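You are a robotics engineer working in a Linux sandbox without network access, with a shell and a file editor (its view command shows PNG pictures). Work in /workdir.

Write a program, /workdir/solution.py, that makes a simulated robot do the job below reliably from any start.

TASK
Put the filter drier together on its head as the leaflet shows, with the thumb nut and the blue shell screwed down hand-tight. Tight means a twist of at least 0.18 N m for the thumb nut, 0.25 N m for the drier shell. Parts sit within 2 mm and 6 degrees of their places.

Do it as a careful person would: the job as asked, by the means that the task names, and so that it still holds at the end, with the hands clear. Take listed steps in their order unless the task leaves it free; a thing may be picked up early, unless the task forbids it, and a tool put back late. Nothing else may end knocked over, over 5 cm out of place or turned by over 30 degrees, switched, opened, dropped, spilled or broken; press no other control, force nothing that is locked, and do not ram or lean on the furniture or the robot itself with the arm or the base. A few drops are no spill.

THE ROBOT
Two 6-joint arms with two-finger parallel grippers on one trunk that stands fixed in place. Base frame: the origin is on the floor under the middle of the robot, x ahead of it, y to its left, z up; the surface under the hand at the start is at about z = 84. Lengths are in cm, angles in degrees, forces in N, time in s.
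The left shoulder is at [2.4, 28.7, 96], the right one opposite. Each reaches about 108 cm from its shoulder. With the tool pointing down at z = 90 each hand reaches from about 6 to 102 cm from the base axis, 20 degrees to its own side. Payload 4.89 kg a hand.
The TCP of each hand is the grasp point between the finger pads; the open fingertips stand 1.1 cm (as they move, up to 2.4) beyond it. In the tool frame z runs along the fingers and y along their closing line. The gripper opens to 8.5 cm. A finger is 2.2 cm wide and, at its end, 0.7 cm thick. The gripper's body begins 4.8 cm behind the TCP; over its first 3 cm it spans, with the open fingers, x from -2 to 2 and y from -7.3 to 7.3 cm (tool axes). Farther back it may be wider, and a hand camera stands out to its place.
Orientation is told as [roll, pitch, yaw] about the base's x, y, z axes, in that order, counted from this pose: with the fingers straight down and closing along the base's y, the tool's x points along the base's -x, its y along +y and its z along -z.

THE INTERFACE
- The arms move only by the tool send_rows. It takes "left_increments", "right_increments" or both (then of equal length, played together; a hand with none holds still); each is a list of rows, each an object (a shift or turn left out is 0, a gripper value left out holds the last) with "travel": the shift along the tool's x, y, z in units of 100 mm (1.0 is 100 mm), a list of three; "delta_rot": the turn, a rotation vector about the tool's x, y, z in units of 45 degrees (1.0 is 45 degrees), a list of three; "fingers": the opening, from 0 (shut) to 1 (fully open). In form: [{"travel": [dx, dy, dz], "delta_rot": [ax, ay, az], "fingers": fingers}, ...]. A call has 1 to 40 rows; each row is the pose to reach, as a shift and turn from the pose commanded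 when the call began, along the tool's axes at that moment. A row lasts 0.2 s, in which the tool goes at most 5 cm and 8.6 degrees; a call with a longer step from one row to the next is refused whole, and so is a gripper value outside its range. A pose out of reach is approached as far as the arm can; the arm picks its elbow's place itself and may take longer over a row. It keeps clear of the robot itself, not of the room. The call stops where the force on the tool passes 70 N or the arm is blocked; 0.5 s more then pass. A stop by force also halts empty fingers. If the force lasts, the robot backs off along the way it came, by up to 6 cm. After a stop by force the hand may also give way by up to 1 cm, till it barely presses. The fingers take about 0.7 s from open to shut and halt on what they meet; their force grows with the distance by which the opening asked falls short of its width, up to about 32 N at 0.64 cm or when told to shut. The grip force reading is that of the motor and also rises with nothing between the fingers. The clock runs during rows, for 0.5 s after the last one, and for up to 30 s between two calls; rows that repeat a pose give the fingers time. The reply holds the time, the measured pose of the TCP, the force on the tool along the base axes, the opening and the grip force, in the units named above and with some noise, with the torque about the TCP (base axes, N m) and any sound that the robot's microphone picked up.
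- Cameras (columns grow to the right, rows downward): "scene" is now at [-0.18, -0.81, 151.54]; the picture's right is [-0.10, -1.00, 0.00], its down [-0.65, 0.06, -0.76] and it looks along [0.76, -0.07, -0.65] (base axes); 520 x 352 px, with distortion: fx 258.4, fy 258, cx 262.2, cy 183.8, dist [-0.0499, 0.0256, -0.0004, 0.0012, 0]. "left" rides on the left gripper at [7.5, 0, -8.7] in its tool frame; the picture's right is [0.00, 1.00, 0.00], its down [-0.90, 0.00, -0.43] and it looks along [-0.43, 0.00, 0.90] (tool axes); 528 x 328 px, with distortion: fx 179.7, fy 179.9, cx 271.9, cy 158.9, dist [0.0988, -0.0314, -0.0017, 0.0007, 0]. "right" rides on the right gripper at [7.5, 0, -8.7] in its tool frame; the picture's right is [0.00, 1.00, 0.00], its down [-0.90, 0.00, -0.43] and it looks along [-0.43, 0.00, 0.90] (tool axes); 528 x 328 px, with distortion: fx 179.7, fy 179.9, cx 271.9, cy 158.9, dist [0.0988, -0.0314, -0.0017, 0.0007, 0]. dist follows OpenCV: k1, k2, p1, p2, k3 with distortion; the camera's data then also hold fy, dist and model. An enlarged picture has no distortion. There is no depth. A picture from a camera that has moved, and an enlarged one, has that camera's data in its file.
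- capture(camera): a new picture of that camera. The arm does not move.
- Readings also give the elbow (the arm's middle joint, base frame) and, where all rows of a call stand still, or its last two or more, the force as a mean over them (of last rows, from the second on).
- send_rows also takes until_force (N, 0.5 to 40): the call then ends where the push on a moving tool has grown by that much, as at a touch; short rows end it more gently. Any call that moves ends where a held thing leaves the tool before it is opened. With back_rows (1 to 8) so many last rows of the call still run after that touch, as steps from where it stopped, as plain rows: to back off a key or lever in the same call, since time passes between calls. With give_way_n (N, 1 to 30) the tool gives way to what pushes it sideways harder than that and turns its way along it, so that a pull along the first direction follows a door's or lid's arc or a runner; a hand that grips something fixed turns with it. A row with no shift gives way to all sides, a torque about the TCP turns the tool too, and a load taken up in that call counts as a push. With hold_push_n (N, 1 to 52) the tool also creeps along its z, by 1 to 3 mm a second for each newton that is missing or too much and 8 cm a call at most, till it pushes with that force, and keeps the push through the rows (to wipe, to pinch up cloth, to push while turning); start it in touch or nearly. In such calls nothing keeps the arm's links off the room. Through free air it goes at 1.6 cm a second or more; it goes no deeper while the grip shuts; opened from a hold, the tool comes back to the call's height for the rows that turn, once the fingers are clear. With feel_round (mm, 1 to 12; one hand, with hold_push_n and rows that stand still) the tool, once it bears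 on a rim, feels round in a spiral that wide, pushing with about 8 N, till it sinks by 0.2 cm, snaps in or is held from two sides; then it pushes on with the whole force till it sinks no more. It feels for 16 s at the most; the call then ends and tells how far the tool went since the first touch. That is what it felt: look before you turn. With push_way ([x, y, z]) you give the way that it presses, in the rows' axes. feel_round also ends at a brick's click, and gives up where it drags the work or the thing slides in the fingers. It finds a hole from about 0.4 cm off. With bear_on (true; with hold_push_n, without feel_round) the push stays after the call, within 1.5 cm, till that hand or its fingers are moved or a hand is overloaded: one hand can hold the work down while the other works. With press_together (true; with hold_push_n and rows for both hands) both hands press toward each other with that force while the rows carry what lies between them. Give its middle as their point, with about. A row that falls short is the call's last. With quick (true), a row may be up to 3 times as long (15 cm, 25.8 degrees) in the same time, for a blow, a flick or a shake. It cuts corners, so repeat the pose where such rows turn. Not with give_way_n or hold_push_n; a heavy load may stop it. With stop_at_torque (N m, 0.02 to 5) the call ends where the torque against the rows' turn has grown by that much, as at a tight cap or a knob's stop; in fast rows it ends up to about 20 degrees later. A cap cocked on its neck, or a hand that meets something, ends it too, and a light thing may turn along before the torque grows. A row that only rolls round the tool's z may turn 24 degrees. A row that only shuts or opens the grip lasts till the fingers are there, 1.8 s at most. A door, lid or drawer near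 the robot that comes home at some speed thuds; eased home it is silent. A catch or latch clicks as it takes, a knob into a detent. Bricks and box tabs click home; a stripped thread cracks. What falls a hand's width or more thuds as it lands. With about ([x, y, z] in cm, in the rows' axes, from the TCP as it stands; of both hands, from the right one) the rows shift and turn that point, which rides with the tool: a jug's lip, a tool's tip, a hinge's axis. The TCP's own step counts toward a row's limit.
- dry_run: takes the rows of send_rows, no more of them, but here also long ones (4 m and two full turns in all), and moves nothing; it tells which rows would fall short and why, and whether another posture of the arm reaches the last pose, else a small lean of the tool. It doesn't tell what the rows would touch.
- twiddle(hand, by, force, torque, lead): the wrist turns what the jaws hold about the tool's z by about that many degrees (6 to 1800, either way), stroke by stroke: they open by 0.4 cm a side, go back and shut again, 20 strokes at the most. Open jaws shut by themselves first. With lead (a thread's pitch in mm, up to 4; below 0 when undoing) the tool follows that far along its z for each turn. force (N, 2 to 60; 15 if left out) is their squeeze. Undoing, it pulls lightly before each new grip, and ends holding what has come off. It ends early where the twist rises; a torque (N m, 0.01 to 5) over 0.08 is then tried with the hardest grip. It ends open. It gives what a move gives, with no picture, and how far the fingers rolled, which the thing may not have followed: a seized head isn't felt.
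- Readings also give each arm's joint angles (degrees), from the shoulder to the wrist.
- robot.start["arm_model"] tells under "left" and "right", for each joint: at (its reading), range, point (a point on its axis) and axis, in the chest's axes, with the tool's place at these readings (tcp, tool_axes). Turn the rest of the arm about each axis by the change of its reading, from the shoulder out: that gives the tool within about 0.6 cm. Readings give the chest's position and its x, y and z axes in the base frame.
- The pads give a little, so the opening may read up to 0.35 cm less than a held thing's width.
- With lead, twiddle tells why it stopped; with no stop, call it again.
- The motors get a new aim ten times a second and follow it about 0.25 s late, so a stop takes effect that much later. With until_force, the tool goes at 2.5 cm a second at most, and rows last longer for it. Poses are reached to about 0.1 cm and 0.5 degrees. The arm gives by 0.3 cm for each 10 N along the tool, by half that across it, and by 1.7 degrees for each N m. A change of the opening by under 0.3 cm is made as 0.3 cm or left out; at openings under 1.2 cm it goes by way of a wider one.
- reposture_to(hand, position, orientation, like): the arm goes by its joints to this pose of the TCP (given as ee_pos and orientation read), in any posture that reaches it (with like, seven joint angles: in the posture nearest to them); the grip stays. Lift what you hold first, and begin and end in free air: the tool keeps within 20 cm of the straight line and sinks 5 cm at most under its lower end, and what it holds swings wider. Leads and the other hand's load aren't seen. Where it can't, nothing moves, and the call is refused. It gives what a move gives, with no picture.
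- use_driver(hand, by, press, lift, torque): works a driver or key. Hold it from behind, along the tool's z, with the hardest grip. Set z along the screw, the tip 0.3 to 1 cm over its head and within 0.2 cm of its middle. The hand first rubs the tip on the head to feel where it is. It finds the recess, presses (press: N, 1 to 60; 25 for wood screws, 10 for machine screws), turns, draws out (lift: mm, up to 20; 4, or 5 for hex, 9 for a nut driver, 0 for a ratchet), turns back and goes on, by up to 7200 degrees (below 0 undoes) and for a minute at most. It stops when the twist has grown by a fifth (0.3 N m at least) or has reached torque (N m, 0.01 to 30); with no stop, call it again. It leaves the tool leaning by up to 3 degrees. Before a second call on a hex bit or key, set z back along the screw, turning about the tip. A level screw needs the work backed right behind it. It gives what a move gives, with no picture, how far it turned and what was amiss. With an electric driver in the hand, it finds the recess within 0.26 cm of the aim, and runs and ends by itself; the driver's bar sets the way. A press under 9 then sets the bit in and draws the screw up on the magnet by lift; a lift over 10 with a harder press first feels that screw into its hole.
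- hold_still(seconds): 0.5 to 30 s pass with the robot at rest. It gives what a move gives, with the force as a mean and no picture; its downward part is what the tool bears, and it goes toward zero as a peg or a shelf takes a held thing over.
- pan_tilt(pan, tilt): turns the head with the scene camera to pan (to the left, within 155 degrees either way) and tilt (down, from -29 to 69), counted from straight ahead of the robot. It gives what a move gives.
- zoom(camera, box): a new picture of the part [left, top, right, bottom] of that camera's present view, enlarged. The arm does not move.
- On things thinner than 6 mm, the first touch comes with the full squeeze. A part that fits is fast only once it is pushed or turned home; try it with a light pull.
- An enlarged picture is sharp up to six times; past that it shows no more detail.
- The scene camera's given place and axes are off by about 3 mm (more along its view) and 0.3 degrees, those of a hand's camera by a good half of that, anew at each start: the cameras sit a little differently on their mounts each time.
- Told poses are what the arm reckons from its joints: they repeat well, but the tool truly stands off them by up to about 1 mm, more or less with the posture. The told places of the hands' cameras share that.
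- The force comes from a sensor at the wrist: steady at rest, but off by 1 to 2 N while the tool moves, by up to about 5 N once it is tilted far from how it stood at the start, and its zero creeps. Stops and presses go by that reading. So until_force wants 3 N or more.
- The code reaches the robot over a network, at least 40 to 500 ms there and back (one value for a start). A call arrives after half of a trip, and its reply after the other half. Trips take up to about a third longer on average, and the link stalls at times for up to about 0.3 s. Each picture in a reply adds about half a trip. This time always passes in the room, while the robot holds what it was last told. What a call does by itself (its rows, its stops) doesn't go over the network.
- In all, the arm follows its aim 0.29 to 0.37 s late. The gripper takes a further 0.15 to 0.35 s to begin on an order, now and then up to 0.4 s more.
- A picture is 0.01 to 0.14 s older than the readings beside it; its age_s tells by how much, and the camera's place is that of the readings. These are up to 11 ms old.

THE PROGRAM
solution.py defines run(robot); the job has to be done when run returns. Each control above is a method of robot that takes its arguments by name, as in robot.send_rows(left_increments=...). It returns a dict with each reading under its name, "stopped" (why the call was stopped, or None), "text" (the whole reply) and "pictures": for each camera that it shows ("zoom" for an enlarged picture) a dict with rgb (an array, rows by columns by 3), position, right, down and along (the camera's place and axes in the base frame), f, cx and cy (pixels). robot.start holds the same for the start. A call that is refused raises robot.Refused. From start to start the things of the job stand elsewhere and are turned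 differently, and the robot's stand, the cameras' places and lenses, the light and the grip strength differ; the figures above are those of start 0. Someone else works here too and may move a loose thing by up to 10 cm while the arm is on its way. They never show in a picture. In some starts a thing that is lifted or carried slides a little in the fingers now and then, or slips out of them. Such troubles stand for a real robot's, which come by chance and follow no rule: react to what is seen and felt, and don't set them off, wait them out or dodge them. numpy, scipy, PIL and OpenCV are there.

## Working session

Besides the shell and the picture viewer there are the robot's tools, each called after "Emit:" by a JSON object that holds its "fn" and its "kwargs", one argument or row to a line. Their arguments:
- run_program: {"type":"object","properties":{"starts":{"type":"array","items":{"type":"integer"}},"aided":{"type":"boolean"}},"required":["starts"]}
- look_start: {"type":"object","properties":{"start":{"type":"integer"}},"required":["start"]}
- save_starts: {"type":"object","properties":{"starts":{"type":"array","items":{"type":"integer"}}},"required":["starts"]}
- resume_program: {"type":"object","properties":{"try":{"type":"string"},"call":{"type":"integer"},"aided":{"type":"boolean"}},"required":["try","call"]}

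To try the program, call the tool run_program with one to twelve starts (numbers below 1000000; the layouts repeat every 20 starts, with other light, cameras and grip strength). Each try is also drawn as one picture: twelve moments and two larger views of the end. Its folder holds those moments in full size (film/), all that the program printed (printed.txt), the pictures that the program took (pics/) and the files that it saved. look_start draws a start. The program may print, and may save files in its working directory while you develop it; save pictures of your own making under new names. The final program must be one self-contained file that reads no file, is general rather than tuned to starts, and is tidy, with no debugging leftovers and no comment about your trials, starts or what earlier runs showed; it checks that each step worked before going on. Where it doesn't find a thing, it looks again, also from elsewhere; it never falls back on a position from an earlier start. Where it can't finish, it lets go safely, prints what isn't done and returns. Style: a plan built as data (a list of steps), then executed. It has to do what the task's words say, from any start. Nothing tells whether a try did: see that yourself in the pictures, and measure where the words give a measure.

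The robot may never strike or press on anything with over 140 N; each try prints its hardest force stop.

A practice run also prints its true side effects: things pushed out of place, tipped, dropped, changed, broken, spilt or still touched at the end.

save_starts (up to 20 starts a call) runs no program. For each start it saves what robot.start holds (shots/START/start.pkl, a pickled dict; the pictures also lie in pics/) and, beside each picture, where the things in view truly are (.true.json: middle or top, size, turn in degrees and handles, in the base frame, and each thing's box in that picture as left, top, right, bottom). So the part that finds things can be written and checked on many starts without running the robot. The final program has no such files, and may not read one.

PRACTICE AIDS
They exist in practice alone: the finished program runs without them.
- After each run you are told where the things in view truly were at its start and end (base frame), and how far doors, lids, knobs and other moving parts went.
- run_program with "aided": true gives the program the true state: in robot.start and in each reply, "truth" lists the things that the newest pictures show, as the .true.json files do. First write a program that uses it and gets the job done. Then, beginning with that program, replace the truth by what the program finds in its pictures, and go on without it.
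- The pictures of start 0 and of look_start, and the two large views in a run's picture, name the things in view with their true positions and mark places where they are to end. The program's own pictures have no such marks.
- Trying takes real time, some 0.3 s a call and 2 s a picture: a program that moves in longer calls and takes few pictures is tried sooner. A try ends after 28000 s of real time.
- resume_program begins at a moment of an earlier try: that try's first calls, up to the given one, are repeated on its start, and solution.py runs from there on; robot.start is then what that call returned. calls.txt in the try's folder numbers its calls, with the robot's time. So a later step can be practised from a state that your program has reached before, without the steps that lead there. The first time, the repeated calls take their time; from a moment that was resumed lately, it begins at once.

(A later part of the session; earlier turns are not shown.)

```bash
cd /workdir && cat src/f1_move.py src/f3_job.py src/h_run.py
```

```text
# ---------------------------------------------------------------- moving

TOUCH = 4.0             # N
PARKED = np.array([36.0, -50.0, 120.0])     # the right hand, up and aside, where it hides nothing


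class Mover:
    """The two arms over the bench."""

    def __init__(self, robot):
        self.robot = robot
        self.arms = [Arm(robot, "left"), Arm(robot, "right")]
        self.room = Room()

    def travel(self, arm, goal):
        for other in self.arms:
            if other is not arm:
                self.park(other)
        self.drive(arm, goal)

    def drive(self, arm, goal):
        stopped = arm.play(route(arm, goal, self.room.obstacles()))
        self.check_hold(arm)
        if stopped:
            raise Setback(f"the {arm.side} arm was stopped on its way: {stopped}")

    def park(self, arm):
        goal = Pose(PARKED * arm.linkage.mirror, FINGERS_DOWN)
        if norm(arm.pose.p - goal.p) > 2:
            self.drive(arm, goal)

    def park_both(self):
        for arm in self.arms:
            self.park(arm)

    def lift(self, arm, height):
        arm.line(arm.aim.shifted(height * UP), 1.0)
        self.check_hold(arm)

    @staticmethod
    def check_hold(arm):
        if arm.held and not arm.holds(arm.held.part):
            part, arm.held = arm.held.part, None
            raise Setback(f"the {part.name} slipped out of the fingers")


# ---------------------------------------------------------------- the job

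TWIST_RESERVE = 1.5     # parts are tightened to so many times the least twist


class Job(Watcher):
    def __init__(self, robot):
        super().__init__(robot)
        self.failed_grasps = []

    # ------------------------------------------------------------ taking

    def plan_grasp(self, spot):
        """A hold that takes the part to the head; failing that, to a place where it can be taken anew."""
        options = reachable_grasps(self.rods, spot, self.room, self.failed_grasps)
        for berth in (berth_on_head, berth_on_bench):
            arm, grasp = choose_grasp(options, partial(berth, room=self.room, obstacles=self.room.obstacles(spot.part)))
            if arm:
                return arm, grasp
        raise Setback(f"no hand can take the {spot.part.name} where it lies")

    def hover(self, spot):
        """Brings a hand over a part and measures it from there. Returns the arm and its grasp."""
        for _ in range(3):
            arm, planned = self.plan_grasp(spot)
            arm.grip(planned.opening)
            self.travel(arm, planned.pose.backed(HOVER))
            spot = self.look_at(arm, spot)
            if spot.resembles(planned.spot, 0.8):
                return arm, min(grasps(spot, self.room), key=planned.unlike)
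        raise Setback(f"the {spot.part.name} does not stay in one place")

    def pick_up(self, spot):
        """Takes a part and returns the arm that holds it."""
        part = spot.part
        arm, grasp = self.hover(spot)
        arm.line(grasp.pose.backed(HOVER), 1.0)
        blocked = arm.line(grasp.pose.backed(0.6), 0.5, until_force=TOUCH)
        if not blocked:
            arm.settle(grasp.pose.backed(0.4), grasp.held.centre)
            arm.line(arm.aim.backed(-0.4), 0.15, until_force=TOUCH)
            arm.grip(0)
        if blocked or not arm.holds(part):
            self.failed_grasps.append(grasp)
            arm.grip(grasp.opening)
            arm.line(grasp.pose.backed(HOVER))
            raise Setback(f"the fingers did not get a hold on the {part.name}")
        arm.held = grasp.held
        del self.room.spots[part]
        round_rod = norm((spot.centre - self.room.head)[:2]) < part.radius
        self.lift(arm, staging_height(part) + 1.5 - spot.centre[2] if round_rod else 4.0)
        return arm

    # ------------------------------------------------------------ putting

    @staticmethod
    def held_height(arm):
        return arm.pose.point(arm.held.centre)[2]

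    def over_rod(self, arm, z, near):
        """The pose, turned least from `near`, that has the held part's middle on the rod at height z."""
        R = swing(near.R @ arm.held.axis, UP) @ near.R
        return Pose(at_height(self.rods[arm], z) - R @ arm.held.centre, R)

    def sink(self, arm, end):
        """Lowers the held part, slowly where it may meet something. True when it got down."""
        entry = ROD_TOP + arm.held.part.height / 2
        for z, step in ((max(entry - 0.8, end), 0.15), (end + 1.0, 0.5), (end - 0.15, 0.15)):
            drop = self.held_height(arm) - z
            stopped = drop > 0.1 and arm.line(arm.aim.shifted(-drop * UP), step, until_force=TOUCH + 1)
            self.check_hold(arm)
            if stopped:
                break
        return self.held_height(arm) < end + 0.3

    def feel_in(self, arm, end):
        """Feels round for the way on, where the held part has come down on an edge."""
        if arm.held.part is RING:
            return False
        before = self.held_height(arm)
        arm.play([arm.aim] * 3, hold_push_n=TOUCH + 1, feel_round=4, push_way=list(-UP @ arm.aim.R))
        self.check_hold(arm)
        return self.held_height(arm) < before - 0.2 and self.sink(arm, end)

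    def lower_onto_head(self, arm):
        part = arm.held.part
        self.look_in_hand(arm)
        _, berth = berth_on_head(arm, arm.held, self.room, self.room.obstacles())
        if berth is None:
            self.put_down(arm)
            raise Setback(f"the {part.name} was put down, to be taken anew")
        self.travel(arm, self.over_rod(arm, staging_height(part), berth))
        for _ in range(3):
            self.look_in_hand(arm)
            arm.settle(self.over_rod(arm, ROD_TOP + 0.4 + part.height / 2, arm.pose), arm.held.centre)
            self.check_hold(arm)
            end = release_height(arm.held)
            if self.sink(arm, end) or self.feel_in(arm, end):
                return self.let_go(arm)
            self.lift(arm, staging_height(part) - self.held_height(arm))
        raise Setback(f"the {part.name} does not go over the rod")

    def let_go(self, arm):
        spot, arm.held = arm.held.out_of(arm.pose), None
        self.room.spots[spot.part] = spot
        arm.grip(release_opening(spot.part))
        arm.line(arm.aim.backed(HOVER), 1.0)

    def put_down(self, arm):
        _, berth = berth_on_bench(arm, arm.held, self.room, self.room.obstacles())
        if berth:
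            self.travel(arm, berth.shifted(4 * UP))
        arm.line(arm.aim.shifted((BENCH - self.held_height(arm)) * UP), 0.25, until_force=TOUCH)
        self.check_hold(arm)
        self.let_go(arm)

    def press_ring(self, ring):
        """Pushes the ring's high side down with the shut fingertips."""
        obstacles, high, options = self.room.obstacles(RING), bearing(-ring.axis), []
        for arm, aside, flip in product(self.rods, range(-60, 61, 20), (0, 180)):
            pose = by_the_cord(high + aside, flip, RING_LEAN, 0.0, 3.2).shifted(at_height(self.rods[arm], RING.home))
            cost = abs(aside) / 20 + sum(obstacles.cost(arm, p, 0.0, fingers=False) for p in (pose, pose.backed(HOVER)))
            options.append((cost + norm(arm.pose.p - pose.p) / 60 + norm(arm.pose.R - pose.R) / 5, arm, pose))
        cost, arm, pose = min(options, key=lambda option: option[0])
        if cost == np.inf:
            raise Setback("no hand reaches the ring's high side")
        above = pose.shifted(2.2 * UP)
        arm.grip(0)
        self.travel(arm, above.backed(HOVER))
        arm.settle(above)
        arm.line(arm.aim.shifted(-2.3 * UP), 0.15, until_force=2 * TOUCH)
        arm.line(above)
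        arm.line(above.backed(HOVER))

    # ------------------------------------------------------------ the steps

    def put_on(self, part):
        spot = self.find(part)
        if not self.room.on_head(spot):
            if part in self.disturbed:
                spot = self.measure_freely(spot)
            self.disturbed.add(part)
            arm = self.pick_up(self.tell_ends(spot) if part is SHELL else spot)
            self.lower_onto_head(arm)
        spot = self.inspect(part)
        for _ in range(5 * (part is RING)):
            if spot.centre[2] + RING.radius * norm(spot.axis[:2]) < RING.home + 0.45:
                break
            self.press_ring(spot)
            spot = self.inspect(part)
        if spot.centre[2] > part.rest + 0.35:
            raise Setback(f"the {part.name} does not sit down on the head")
        self.room.spots[part] = self.room.seat(part)
        self.fitted.add(part)

    def upright_over_rod(self, z, opening):
        """The arm and pose best fit to work straight down on the rod's axis."""
        obstacles = self.room.obstacles()
        options = []
        for arm, yaw in product(self.rods, range(0, 360, 30)):
            pose = Pose(at_height(self.rods[arm], z), tool_axes(yaw))
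            cost = obstacles.cost(arm, pose.backed(4.5), opening)
            if cost < np.inf:
                away = norm(arm.pose.p - pose.p) / 100
                options.append((cost + away + abs(arm.linkage.solve(pose.backed(4.5))[5]) / 200, arm, pose))
        if not options:
            raise Setback("no hand reaches straight down onto the head")
        return min(options, key=lambda option: option[0])[1:]

    def screw_down(self, part):
        top = self.room.spots[part].centre[2] + part.height / 2
        z = top - (part.height - 0.25 if part is NUT else 3.3) + fingertip(part.width)
        arm, pose = self.upright_over_rod(z, release_opening(part))
        arm.grip(release_opening(part))
        self.travel(arm, pose.backed(4.5))
        arm.settle(pose.backed(3.8))
        if arm.line(arm.aim.backed(-3.8), 0.5, until_force=TOUCH):
            raise Setback(f"the fingers met something beside the {part.name}")
        arm.settle(pose)
        for _ in range(5):
            stopped = arm.twiddle(by=1800, lead=part.pitch, torque=TWIST_RESERVE * part.tight)
            if stopped:
                break
        arm.line(arm.aim.backed(4.5), 1.0)
        height = self.inspect(part).centre[2]
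        if not stopped or "twist" not in stopped:
            raise Setback(f"the {part.name} does not come tight")
        if height > part.home + 0.35:
            raise Setback(f"the {part.name} has come tight before it is down")
        self.room.spots[part] = self.room.seat(part, part.home)

    def recover(self):
        """Gets the hands out from among the things and empties them."""
        for arm in self.arms:
            if arm.pose.p[2] < ROD_TOP + 6:
                self.lift(arm, 13 if norm((arm.pose.p - self.room.head)[:2]) < 6 else 5)
            if arm.held:
                self.put_down(arm)


# ---------------------------------------------------------------- the plan

@dataclass
class Step:
    title: str
    action: str
    arguments: tuple = ()
    attempts: int = 3


PLAN = [
    Step("find the head", "find_head"),
    Step("look the bench over", "survey", (STAND, *PARTS)),
    Step("measure the head with the hand cameras", "calibrate"),
    Step("put the sealing ring on", "put_on", (RING,), 10),
    Step("put the strainer on", "put_on", (STRAINER,), 10),
    Step("put the desiccant core on", "put_on", (CORE,), 10),
    Step("put the thumb nut on", "put_on", (NUT,), 10),
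    Step("screw the thumb nut down", "screw_down", (NUT,)),
    Step("put the shell on", "put_on", (SHELL,), 10),
    Step("screw the shell down", "screw_down", (SHELL,)),
    Step("take the hands clear", "park_both"),
]
GIVING_UP = [
    Step("let go", "recover"),
    Step("take the hands clear", "park_both"),
]


def attempt(job, step):
    """Carries a step out, trying again after a setback. True when it is done."""
    for tries in range(step.attempts):
        try:
            if tries:
                job.recover()
            getattr(job, step.action)(*step.arguments)
            return True
        except (Setback, job.robot.Refused) as setback:
            print(f"{step.title}: {setback}")
    return False


def run(robot):
    job = Job(robot)
    for index, step in enumerate(PLAN):
        if not attempt(job, step):
            for last in GIVING_UP:
                attempt(job, last)
            print("Not done: " + "; ".join(left.title for left in PLAN[index:]))
            return
    print("The filter drier is assembled and tight.")
```

```bash
cd /workdir && cat src/f2_look.py src/e_plan.py
```

```text
# ---------------------------------------------------------------- looking

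SURE = {STAND: 0.5, SHELL: 0.58, CORE: 0.6, RING: 0.6, STRAINER: 0.7, NUT: 0.72}    # in the order of search
SEEN = 0.45             # a fit under this is not believed
LOOKOUTS = [(-4, 0), (-8, 20), (-8, -20), (10, 16), (10, -16), (-16, 0)]    # from the head


class Watcher(Mover):
    """Finds things with the head's camera and measures them with those on the hands."""

    def __init__(self, robot):
        super().__init__(robot)
        self.scene = Camera(robot)
        self.cameras = {arm: Camera(robot, arm) for arm in self.arms}
        self.rods = {}          # where each arm, by its own reckoning, finds the rod
        self.fitted = set()
        self.disturbed = set()  # parts that may lie any way up
        self.doubts = []        # sightings that came to nothing

    # ------------------------------------------------------------ the head

    def look_for_head(self, middle, half):
        way = middle - self.scene.last.place
        self.robot.pan_tilt(pan=bearing(way), tilt=min(90 - angle_between(unit(way), -UP), 68))
        self.scene.capture()
        sight = Sight(self.scene.panorama(slab(middle, 0, half, 4.0)), HEAD)
        return max((spot for spot in search(sight, middle, half) if spot.score > SEEN), key=score_of, default=None)

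    def find_head(self):
        self.park_both()
        for pan in (0, 35, -35):
            head = self.look_for_head(at_height(70 * heading(pan), BENCH), (26, 30))
            head = head and self.look_for_head(head.centre, (10, 14))
            if head:
                self.room.spots[HEAD] = head
                return
        raise Setback("the head is not in sight")

    def calibration_poses(self, arm):
        """Poses over the head that differ as much as they can."""
        obstacles = self.room.obstacles()
        poses = [Pose(at_height(self.room.head, ROD_TOP + 4.5), tool_axes(yaw, tilt))
                 for yaw, tilt in product(range(0, 360, 30), (0, 30, -25))]
        poses = [pose for pose in poses if obstacles.cost(arm, pose, FULL_OPENING) < 1.0]
        chosen = sorted(poses, key=lambda pose: (round(pose.R[2, 2], 2), -abs(arm.linkage.solve(pose)[5])))[:1]
        while len(chosen) < min(5, len(poses)):
            chosen.append(max(poses, key=lambda pose: min(
                norm(pose.R - other.R) + norm(pose.R[:, 2] - other.R[:, 2]) for other in chosen)))
        return sorted(chosen, key=lambda pose: arm.linkage.solve(pose)[5])

    def calibrate(self):
        """Each hand looks at the holes in the head from several sides; the scene camera is then set by that."""
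        head = self.room.spots[HEAD]
        for arm, camera in self.cameras.items():
            camera.mount, views = np.zeros(6), []
            for pose in self.calibration_poses(arm):
                self.travel(arm, pose)
                views.append(camera.close_up(Spot(PORT, at_height(head.centre, BOSS_TOP), UP), 4.0))
            if solved := solve_mount(views, head):
                camera.mount, self.rods[arm] = solved
        if not self.rods:
            raise Setback("the holes in the head are not seen clearly")
        shift = np.mean(list(self.rods.values()), 0) - head.centre
        self.scene.mount[:3] += shift @ self.scene.last.axes
        for spot in self.room.spots.values():
            spot.centre = spot.centre + shift

    # ------------------------------------------------------------ the loose parts

    def go_and_look(self, spot, distance, preference):
        """Brings a hand's camera to face the near end of a thing; `preference` rates the line of sight."""
        obstacles, screens = self.room.obstacles(), self.room.obstacles(spot.part)
        best = np.inf, None, None
        for arm, yaw, tilt in product(self.rods or self.arms, range(0, 360, 20), (0, 18, 36)):
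            R, seat = tool_axes(yaw, tilt), self.cameras[arm].seat
            look = R @ seat.R[:, 2]
            end = spot.centre - np.sign(look @ spot.axis) * spot.part.height / 2 * spot.axis
            pose = Pose(end - distance * look - R @ seat.p, R)
            cost = preference(look) + norm(pose.p - arm.pose.p) / 60 + norm(pose.R - arm.pose.R) / 5
            if cost < best[0]:
                cost += obstacles.cost(arm, pose, FULL_OPENING)
                cost += 3 * (screens.gap(beads(end - distance * look, end - 3 * look, 1.0)) < 0)
            if cost < best[0]:
                best = cost, arm, pose
        _, arm, pose = best
        if arm is None:
            raise Setback(f"no hand gets a view of the {spot.part.name}")
        self.travel(arm, pose)
        if arm.opening < FULL_OPENING - 0.5:
            arm.grip(FULL_OPENING)
        return arm

    def blockers(self, arm, part):
        return np.vstack([self.room.blockers(part), placed(arm.pose, hand_spheres(arm.opening))])

    def sight(self, arm, spot, margin):
        return Sight(self.cameras[arm].close_up(spot, margin), spot.part, self.blockers(arm, spot.part))

    def sight_from(self, spot, margin, preference):
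        return self.sight(self.go_and_look(spot, 21, preference), spot, margin)

    def overviews(self):
        """Pictures of the bench with what they cover: by the scene camera, then by a hand from place to place."""
        middle, half = self.room.head, (26, 40)
        yield self.scene.panorama(slab(middle, 0, half, 4.0)), self.room.blockers, middle, half
        for offset in LOOKOUTS:
            middle, half = self.room.head + [*offset, 0], (16, 16)
            arm = self.go_and_look(Spot(HEAD, middle, UP), 38, lambda look: 5 * look[2])
            yield self.cameras[arm].panorama(slab(middle, 0, half, 4.0), 10), partial(self.blockers, arm), middle, half

    def unlikelihood(self, spot, obstacles):
        """What speaks against a sighting: an earlier failure, or a place where the thing cannot well be."""
        room, part = self.room, spot.part
        against = 0.25 * sum(spot.resembles(old, 2.0) for old in self.doubts)
        against += max(norm(spot.centre - room.head) - 32, 0) / 60
        if room.on_head(spot) or part is STAND:
            return against
        if part is RING:
            over_stand = STAND not in room.spots or norm((spot.centre - room.spots[STAND].centre)[:2]) < 3.0
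            return against + 0.15 * (over_stand != (spot.centre[2] > RAIL_TOP))
        reach = 0.3 * part.height * spot.axis
        return against + 0.25 * (obstacles.gap(beads(spot.centre - reach, spot.centre + reach, 0.3 * part.radius),
                                               bench=False) < 0)

    def pick_out(self, sight, middle, half):
        """The likeliest place of a thing in a picture."""
        part, obstacles = sight.part, self.room.obstacles(sight.part)
        found = search(sight, middle, half)
        if part in self.disturbed:
            found += search(sight, middle, half, fallen=True)
            found.append(locate(sight, self.room.seat(part), seat_freedom(part)))
        for spot in found:
            spot.score -= self.unlikelihood(spot, obstacles)
        return max(found, key=score_of, default=Spot(part, middle, UP))

    def survey(self, *wanted):
        """Brings the map up to date, looking from further places until the wanted things are surely seen."""
        self.park_both()
        room, plain, best = self.room, self.scene.capture(), {}
        sought = [part for part in SURE if part not in self.fitted and (part is not STAND or part not in room.spots)]
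        for view, blockers, middle, half in self.overviews():
            for part in sought:
                spot = self.pick_out(Sight(view, part, blockers(part)), middle, half)
                if spot.score > best.get(part, 0.3 if part in wanted else SURE[part]):
                    room.spots[part], best[part] = spot, spot.score
            sought = [part for part in sought if part in wanted and best.get(part, 0) < SURE[part]]
            if not sought or not len(room.clutter):
                room.clutter = find_clutter(plain, room.head, [spot.surface() for spot in room.spots.values()])
            if not sought:
                return

    def find(self, part):
        self.room.spots.pop(part, None)
        self.survey(part)
        if part not in self.room.spots:
            raise Setback(f"the {part.name} is nowhere to be seen")
        return self.room.spots[part]

    def confirm(self, guess, spot):
        """Enters a close measurement in the map, or else doubts the sighting that led to it."""
        if spot.score < SEEN:
            self.doubts.append(guess)
            raise Setback(f"the {spot.part.name} is not where it was seen")
        self.room.spots[spot.part] = spot
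        return spot

    def look_at(self, arm, spot):
        """Measures a part that rests as the spot says, from where the hand stands."""
        return self.confirm(spot, locate(self.sight(arm, spot, 2.5), spot, on_bench(spot, 1.0)))

    def measure_freely(self, spot):
        """Measures a part that may lean on something, from two sides."""
        sights = Sights([self.sight_from(spot, 3.5, lambda look: 2 * look[2])])
        sights.append(self.sight_from(spot, 3.5, lambda look: 5 * look @ sights[0].view.axes[:, 2]))
        square = locate(sights, spot, on_bench(spot, 1.2, 12))
        free = locate(sights, square, freedom((1.0, 1.0, 0.8), (15, 15, 15)), 20000)
        return self.confirm(spot, free if free.score > square.score + 0.08 else square)

    def tell_ends(self, shell):
        """The shell with its axis from mouth to dome, told by looking at one end or both."""
        verdict, side = 0.0, 0.0
        for _ in range(2):
            sight = self.sight_from(shell, 2.0, lambda look: (
                4 * side * look @ shell.axis - 8 * min(abs(look @ shell.axis), 0.7)))
            side = np.sign(shell.axis @ (shell.centre - sight.view.place))
            verdict += side * hollowness(sight, shell if side > 0 else shell.flipped())
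            if abs(verdict) > 0.25:
                break
        return shell if verdict > 0 else shell.flipped()

    def look_in_hand(self, arm):
        """Measures how the part lies in the jaws: as it was taken, unless it has plainly slid."""
        guess, R = arm.held.out_of(arm.pose), arm.pose.R
        sight, give = self.sight(arm, guess, 1.5), 4.0 * (guess.part is RING)
        firm = fit(sight, guess, freedom((0.15, 0.05, 0.05 + give / 30), (give, give / 2, give), R), 0.3)
        slid = locate(sight, guess, freedom((0.6, 0.06, 0.6), (give, 6, give), R))
        best = slid if slid.score > firm.score + 0.15 else firm
        if guess.part is RING:      # it is dropped on, so its tilt matters less than the tool's lean
            best.axis = guess.axis
        if best.score > 0.3:
            arm.held = best.into(arm.pose)

    def inspect(self, part):
        """Measures a part that has been put on the head, from a second side if the first does not show it."""
        seat, sights = self.room.seat(part), Sights()
        for _ in range(2):
            sights.append(self.sight_from(seat, 1.5, lambda look: 3 * abs(look[2] + 0.72) + sum(
                3 * look @ sight.view.axes[:, 2] for sight in sights)))
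            spot = locate(sights, seat, seat_freedom(part))
            if spot.score > SEEN:
                break
        return self.confirm(seat, spot)


# ---------------------------------------------------------------- grasps and paths

RING_LEAN = 28.0        # the tool leans out over the ring's wall, to stay off the rod
RING_DEPTH = 0.65       # how far the fingertips reach past its cord, where there is room
SLACKS = ((1.9, 0.0), (0.8, 1.5))   # room between the open jaws and a part, and what so little of it costs
HOVER = 6.0             # a grasp is begun from so far back
ABOVE_ROD = 2.0         # a part is carried in with its foot so far over the rod
CLUTTER_MARGIN = 1.0


class Room:
    """What is known of the bench."""

    def __init__(self):
        self.spots = {}
        self.clutter = np.zeros((0, 3))     # everything that is not of the kit

    @property
    def head(self):
        return self.spots[HEAD].centre

    def seat(self, part, z=None):
        return Spot(part, at_height(self.head, part.rest if z is None else z), UP)

    def on_head(self, spot):
        return spot.resembles(self.seat(spot.part), 1.3)

    def ring_rest(self):
        return Spot(RING, at_height(self.spots[STAND].centre, RAIL_TOP + RING_CORD), UP)

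    def on_stand(self, spot):
        return STAND in self.spots and spot.resembles(self.ring_rest(), 1.4)

    def obstacles(self, *without):
        points = [spot.surface() for part, spot in self.spots.items() if part not in without]
        return Obstacles(np.vstack(points + [np.zeros((0, 3))]), self.clutter)

    def blockers(self, without):
        spheres = [spot.spheres() for part, spot in self.spots.items() if part is not without]
        return np.vstack(spheres + [np.zeros((0, 4))])


class Obstacles:
    def __init__(self, kit, clutter):
        self.kit, self.clutter = cKDTree(kit), cKDTree(clutter)

    def gaps(self, spheres):
        """The least distances from the spheres to the bench, the kit and the clutter."""
        centres, radii = spheres[:, :3], spheres[:, 3]
        distances = [tree.query(centres, distance_upper_bound=15)[0] for tree in (self.kit, self.clutter)]
        return np.min([centres[:, 2] - BENCH, distances[0], distances[1] - CLUTTER_MARGIN] - radii, axis=1)

    def gap(self, spheres, bench=True):
        return self.gaps(spheres)[0 if bench else 1:].min()

    def cost(self, arm, pose, opening, fingers=True):
        """What speaks against standing at a pose: infinite where it can't be done."""
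        q = arm.linkage.solve(pose)
        if q is None:
            return np.inf
        links, body = arm.linkage.chain(q)[1], placed(pose, gripper_spheres(opening))
        forearm = links[:10]
        own = np.min(norm(body[:, None, :3] - forearm[:, :3], axis=-1) - body[:, 3:] - forearm[:, 3])
        gaps = np.minimum(np.minimum(self.gaps(body), self.gaps(links) - 1.0), own - 1.0)
        if fingers:
            tips = self.gaps(placed(pose, finger_spheres(opening)))
            gaps = np.minimum(gaps, np.r_[9.0 if tips[0] > -0.05 else 0.0, tips[1:]])
        if min(gaps[:2]) < 0.05 or gaps[2] < -2.5:     # the clutter's bulk is only roughly known
            return np.inf
        return arm.linkage.strain(q) + 4 * max(1 - gaps.min() / 2.0, 0) ** 2


@dataclass
class Grasp:
    pose: Pose
    opening: float      # of the jaws on the way in
    cost: float
    spot: Spot

    @property
    def held(self):
        return self.spot.into(self.pose)

    def unlike(self, other):
        """Zero for the same hold on a part, growing with the difference."""
        return (norm(self.pose.R - other.pose.R) + abs(self.opening - other.opening) / 10
                + norm(self.pose.p - self.spot.centre - other.pose.p + other.spot.centre) / 5)


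def lowest_corner(opening, tilt):
    """How far the fingers reach down under the TCP."""
    return fingertip(opening) * np.cos(np.radians(tilt)) + 1.1 * abs(np.sin(np.radians(tilt)))


def by_the_cord(side, flip, lean, depth, radius=2.58):
    """From the ring's middle: the pose with the fingertips `depth` past its cord."""
    R = turn(heading(side + 90), lean) @ tool_axes(side + 90 + flip)
    return Pose(radius * heading(side) - (fingertip(0.6) - depth) * R[:, 2], R)


def ring_holds(spot, room):
    """By the wall, with the ends of the fingers; on the stand, where it juts out over the rails."""
    if room.on_stand(spot):
        stand = room.spots[STAND]
        for side, skew, flip in product(bearing(stand.axis) + np.array([-90, 90]), (-15, 0, 15), (0, 180)):
            jut = heading(side) @ (spot.centre - stand.centre)
            yield by_the_cord(side + skew, flip, RING_LEAN, RING_DEPTH), 1.3, abs(skew) / 30 + 1.5 * max(0.2 - jut, 0)
    else:
        for side, flip, lean, depth in product(range(0, 360, 30), (0, 180), (RING_LEAN, 0), (RING_DEPTH, RING_CORD)):
            if depth > RING_CORD or not lean:
                yield by_the_cord(side, flip, lean, depth), 1.5, 6 * (RING_DEPTH - depth)


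def standing_holds(part):
    for yaw, tilt, (slack, cost) in product(range(0, 360, 15), (0, 15, 30, 45, -20, -45), SLACKS):
        R = tool_axes(yaw, tilt)
        if part.height > 3:
            p = (part.height / 2 - 1.4) * UP - (fingertip(part.width) - 1.3) * R[:, 2]
        else:
            p = at_height(-(fingertip(part.width) - 1.1 * abs(np.tan(np.radians(tilt)))) * R[:, 2],
                          0.2 - part.height / 2 + lowest_corner(part.width, tilt))
        yield Pose(p, R), part.width + slack, cost + abs(tilt) / 30


def lying_holds(part, level):
    """Best slanted toward the end that is to go down, so that the part can be stood up."""
    for flip, slant, share, (slack, cost) in product((0, 180), (45, 35, 25, 12, 0, -20, -40),
                                                     (0.16, 0.32, 0.0, -0.16, -0.32), SLACKS):
        R = tool_axes(bearing(level) + flip, -slant if flip else slant)
        height = max(lowest_corner(part.width, slant) + 0.3 - part.radius, 0.4)
        p = share * part.height * level - R[:, 2] * height / np.cos(np.radians(slant))
        yield Pose(p, R), part.width + slack, cost + (45 - slant) / 30 + flip / 180 + 4 * abs(share - 0.16)


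def meets_gripper(held):
    """Whether a part in the jaws would touch anything but the fingers."""
    spheres, part = gripper_spheres(held.part.width), held.part
    along = (spheres[:, :3] - held.centre) @ held.axis
    radial = norm(spheres[:, :3] - held.centre - along[:, None] * held.axis, axis=1)
    outside = np.maximum([abs(along) - part.height / 2, radial - part.radius], 0)
    return np.any(norm(outside, axis=0) < spheres[:, 3] - 0.05)


def grasps(spot, room):
    """The holds are laid out for a part that rests square, and then tipped with it."""
    part = spot.part
    for end in [spot, spot.flipped()] if spot.lying and part not in (RING, SHELL) else [spot]:
        square = np.sign(end.axis[2]) * UP
        if part is RING:
            holds = ring_holds(end, room)
        elif spot.lying:
            square = unit(end.axis * [1, 1, 0])
            holds = lying_holds(part, square)
        else:
            holds = standing_holds(part)
        tip = swing(square, end.axis)
        for pose, opening, cost in holds:
            grasp = Grasp(Pose(spot.centre + tip @ pose.p, tip @ pose.R), opening, cost, end)
            if not meets_gripper(grasp.held):
                yield grasp


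def carrying(held, target, spin):
    """The tool's pose that brings the held part to the target, spun about the target's axis."""
    R = turn(target.axis, spin) @ swing(held.axis, target.axis)
    return Pose(target.centre - R @ held.centre, R)


def release_height(held):
    """How far down the rod a part can be taken before the rod would meet the palm."""
    if held.part is RING:
        return BOSS_TOP + 0.55
    if angle_between(held.axis, -UP) > 27:
        return held.part.rest
    return max(held.part.rest, ROD_TOP + 0.4 - PALM - held.centre[2])


def staging_height(part):
    return ROD_TOP + ABOVE_ROD + part.height / 2


def release_opening(part):
    return 1.3 if part is RING else min(part.width + (2.2 if part is SHELL else 1.2), FULL_OPENING)


def best_berth(arm, held, target, rise, obstacles, fingers=False):
    """The cost and pose of the best way to lower the held part by `rise` onto the target."""
    best = np.inf, None
    for spin in range(0, 360, 15):
        pose, opening = carrying(held, target, spin), release_opening(held.part)
        cost = obstacles.cost(arm, pose.shifted(rise * UP), held.part.width, fingers=False)
        if cost < best[0]:
            cost += obstacles.cost(arm, pose, opening, fingers)
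        if cost < best[0]:
            cost += obstacles.cost(arm, pose.backed(HOVER), opening, fingers=False)
            cost += abs(arm.linkage.solve(pose)[5]) / 300 if cost < np.inf else 0
        if cost < best[0]:
            best = cost, pose
    return best


def berth_on_head(arm, held, room, obstacles):
    z = release_height(held)
    return best_berth(arm, held, room.seat(held.part, z), staging_height(held.part) - z, obstacles)


def places_to_put_down(part, room, obstacles):
    """The ring goes on its stand, other parts on free bench; upright comes first."""
    if part is RING and STAND in room.spots:
        return [room.ring_rest()]
    cells = sorted(slab(room.head - [4, 0, 0], 0, (10, 20), 4.0), key=lambda cell: (
        norm(cell - room.head) / 8 - min(obstacles.gap(np.r_[cell + 2 * UP, 0][None], bench=False), 10)))
    ways = [(BENCH + part.height / 2, UP)] + [(BENCH + part.radius, axis) for axis in heading(np.arange(0, 360, 90))]
    return [Spot(part, at_height(cell, z), axis) for (z, axis), cell in product(ways, cells[:3])]


def berth_on_bench(arm, held, room, obstacles):
    for rank, place in enumerate(places_to_put_down(held.part, room, obstacles)):
        place.centre = place.centre + 0.6 * UP
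        cost, pose = best_berth(arm, held, place, 4.0, obstacles, fingers=True)
        if pose is not None:
            return cost + rank, pose
    return np.inf, None


def reachable_grasps(arms, spot, room, failed):
    """(cost, arm, grasp), the cheapest first. Grasps like those that have failed come late."""
    options, obstacles = [], room.obstacles(spot.part, room.on_stand(spot) and STAND)
    for arm, grasp in product(arms, grasps(spot, room)):
        cost = grasp.cost + obstacles.cost(arm, grasp.pose, grasp.opening)
        cost += 3 * sum(grasp.spot.resembles(old.spot, 1.5) and grasp.unlike(old) < 0.8 for old in failed)
        for pose in (grasp.pose.backed(HOVER), grasp.pose.shifted(4 * UP)):
            if cost < np.inf:
                cost += obstacles.cost(arm, pose, grasp.opening) / 2
        if cost < np.inf:
            options.append((cost + abs(arm.linkage.solve(grasp.pose)[5]) / 300, arm, grasp))
    return sorted(options, key=lambda option: option[0])


def choose_grasp(options, berth):
    """The cheapest of the grasps, counting in how the part can then be put down."""
    known, best = {}, (np.inf, None, None)
    for cost, arm, grasp in options:
        if cost >= best[0]:
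            break
        key = arm.side, *np.round(grasp.held.axis, 1), *np.round(grasp.held.centre / 2)
        if key not in known:
            known[key] = berth(arm, grasp.held)[0]
        if cost + known[key] < best[0]:
            best = cost + known[key], arm, grasp
    return best[1:]


def ease(share):
    share = np.clip(share, 0, 1)
    return share * share * (3 - 2 * share)


def route(arm, goal, obstacles):
    """Poses from where the arm is to the goal, by its joints, lifted as far as things in the way ask."""
    first, last = arm.joints, arm.linkage.solve(goal, margin=0)
    if last is None:
        raise Setback(f"a pose is out of the {arm.side} arm's reach")
    hand = hand_spheres(arm.opening)
    if arm.held:
        hand = np.vstack([hand, np.insert(arm.held.surface(1.2), 3, 0.2, axis=1)])
    share = np.linspace(0, 1, 61)[:, None]
    best = -np.inf, None
    for lift in (0, 3, 6, 10, 15, 22):
        joints = (first + (last - first) * (ease((share - 0.15) / 0.7) if lift else share)
                  - lift * ease(np.minimum(share, 1 - share) / 0.25) * [0, 1, 0, 1, 0, 0])
        poses, links = zip(*map(arm.linkage.chain, joints))
        gaps = np.array([obstacles.gap(np.vstack([placed(p, hand), s])) for p, s in zip(poses, links)])
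        places = np.array([pose.p for pose in poses])
        wanted = np.minimum(2.5, np.minimum(gaps[0] + 0.3 * norm(places - places[0], axis=1),
                                            gaps[-1] + 0.3 * norm(places - places[-1], axis=1)))
        spare = np.min(gaps - wanted)
        if spare > best[0]:
            best = spare, joints, poses
        if spare > -0.2:
            break
    _, joints, poses = best
    pace = 3.0 if arm.held else 4.2
    steps = [max(norm(b.p - a.p) / pace, norm(rotation_vector(a.R.T @ b.R)) / 7.0, 1e-6)
             for a, b in zip(poses, poses[1:])]
    length = np.r_[0, np.cumsum(steps)]
    count = int(length[-1]) + 4
    speed = np.minimum(np.minimum(np.arange(count), np.arange(count)[::-1]) + 1, 3)
    marks = length[-1] * np.cumsum(speed)[:-1] / speed.sum()
    joints = np.array([np.interp(marks, length, q) for q in joints.T]).T
    return [arm.linkage.chain(q)[0] for q in joints] + [goal, goal]
```

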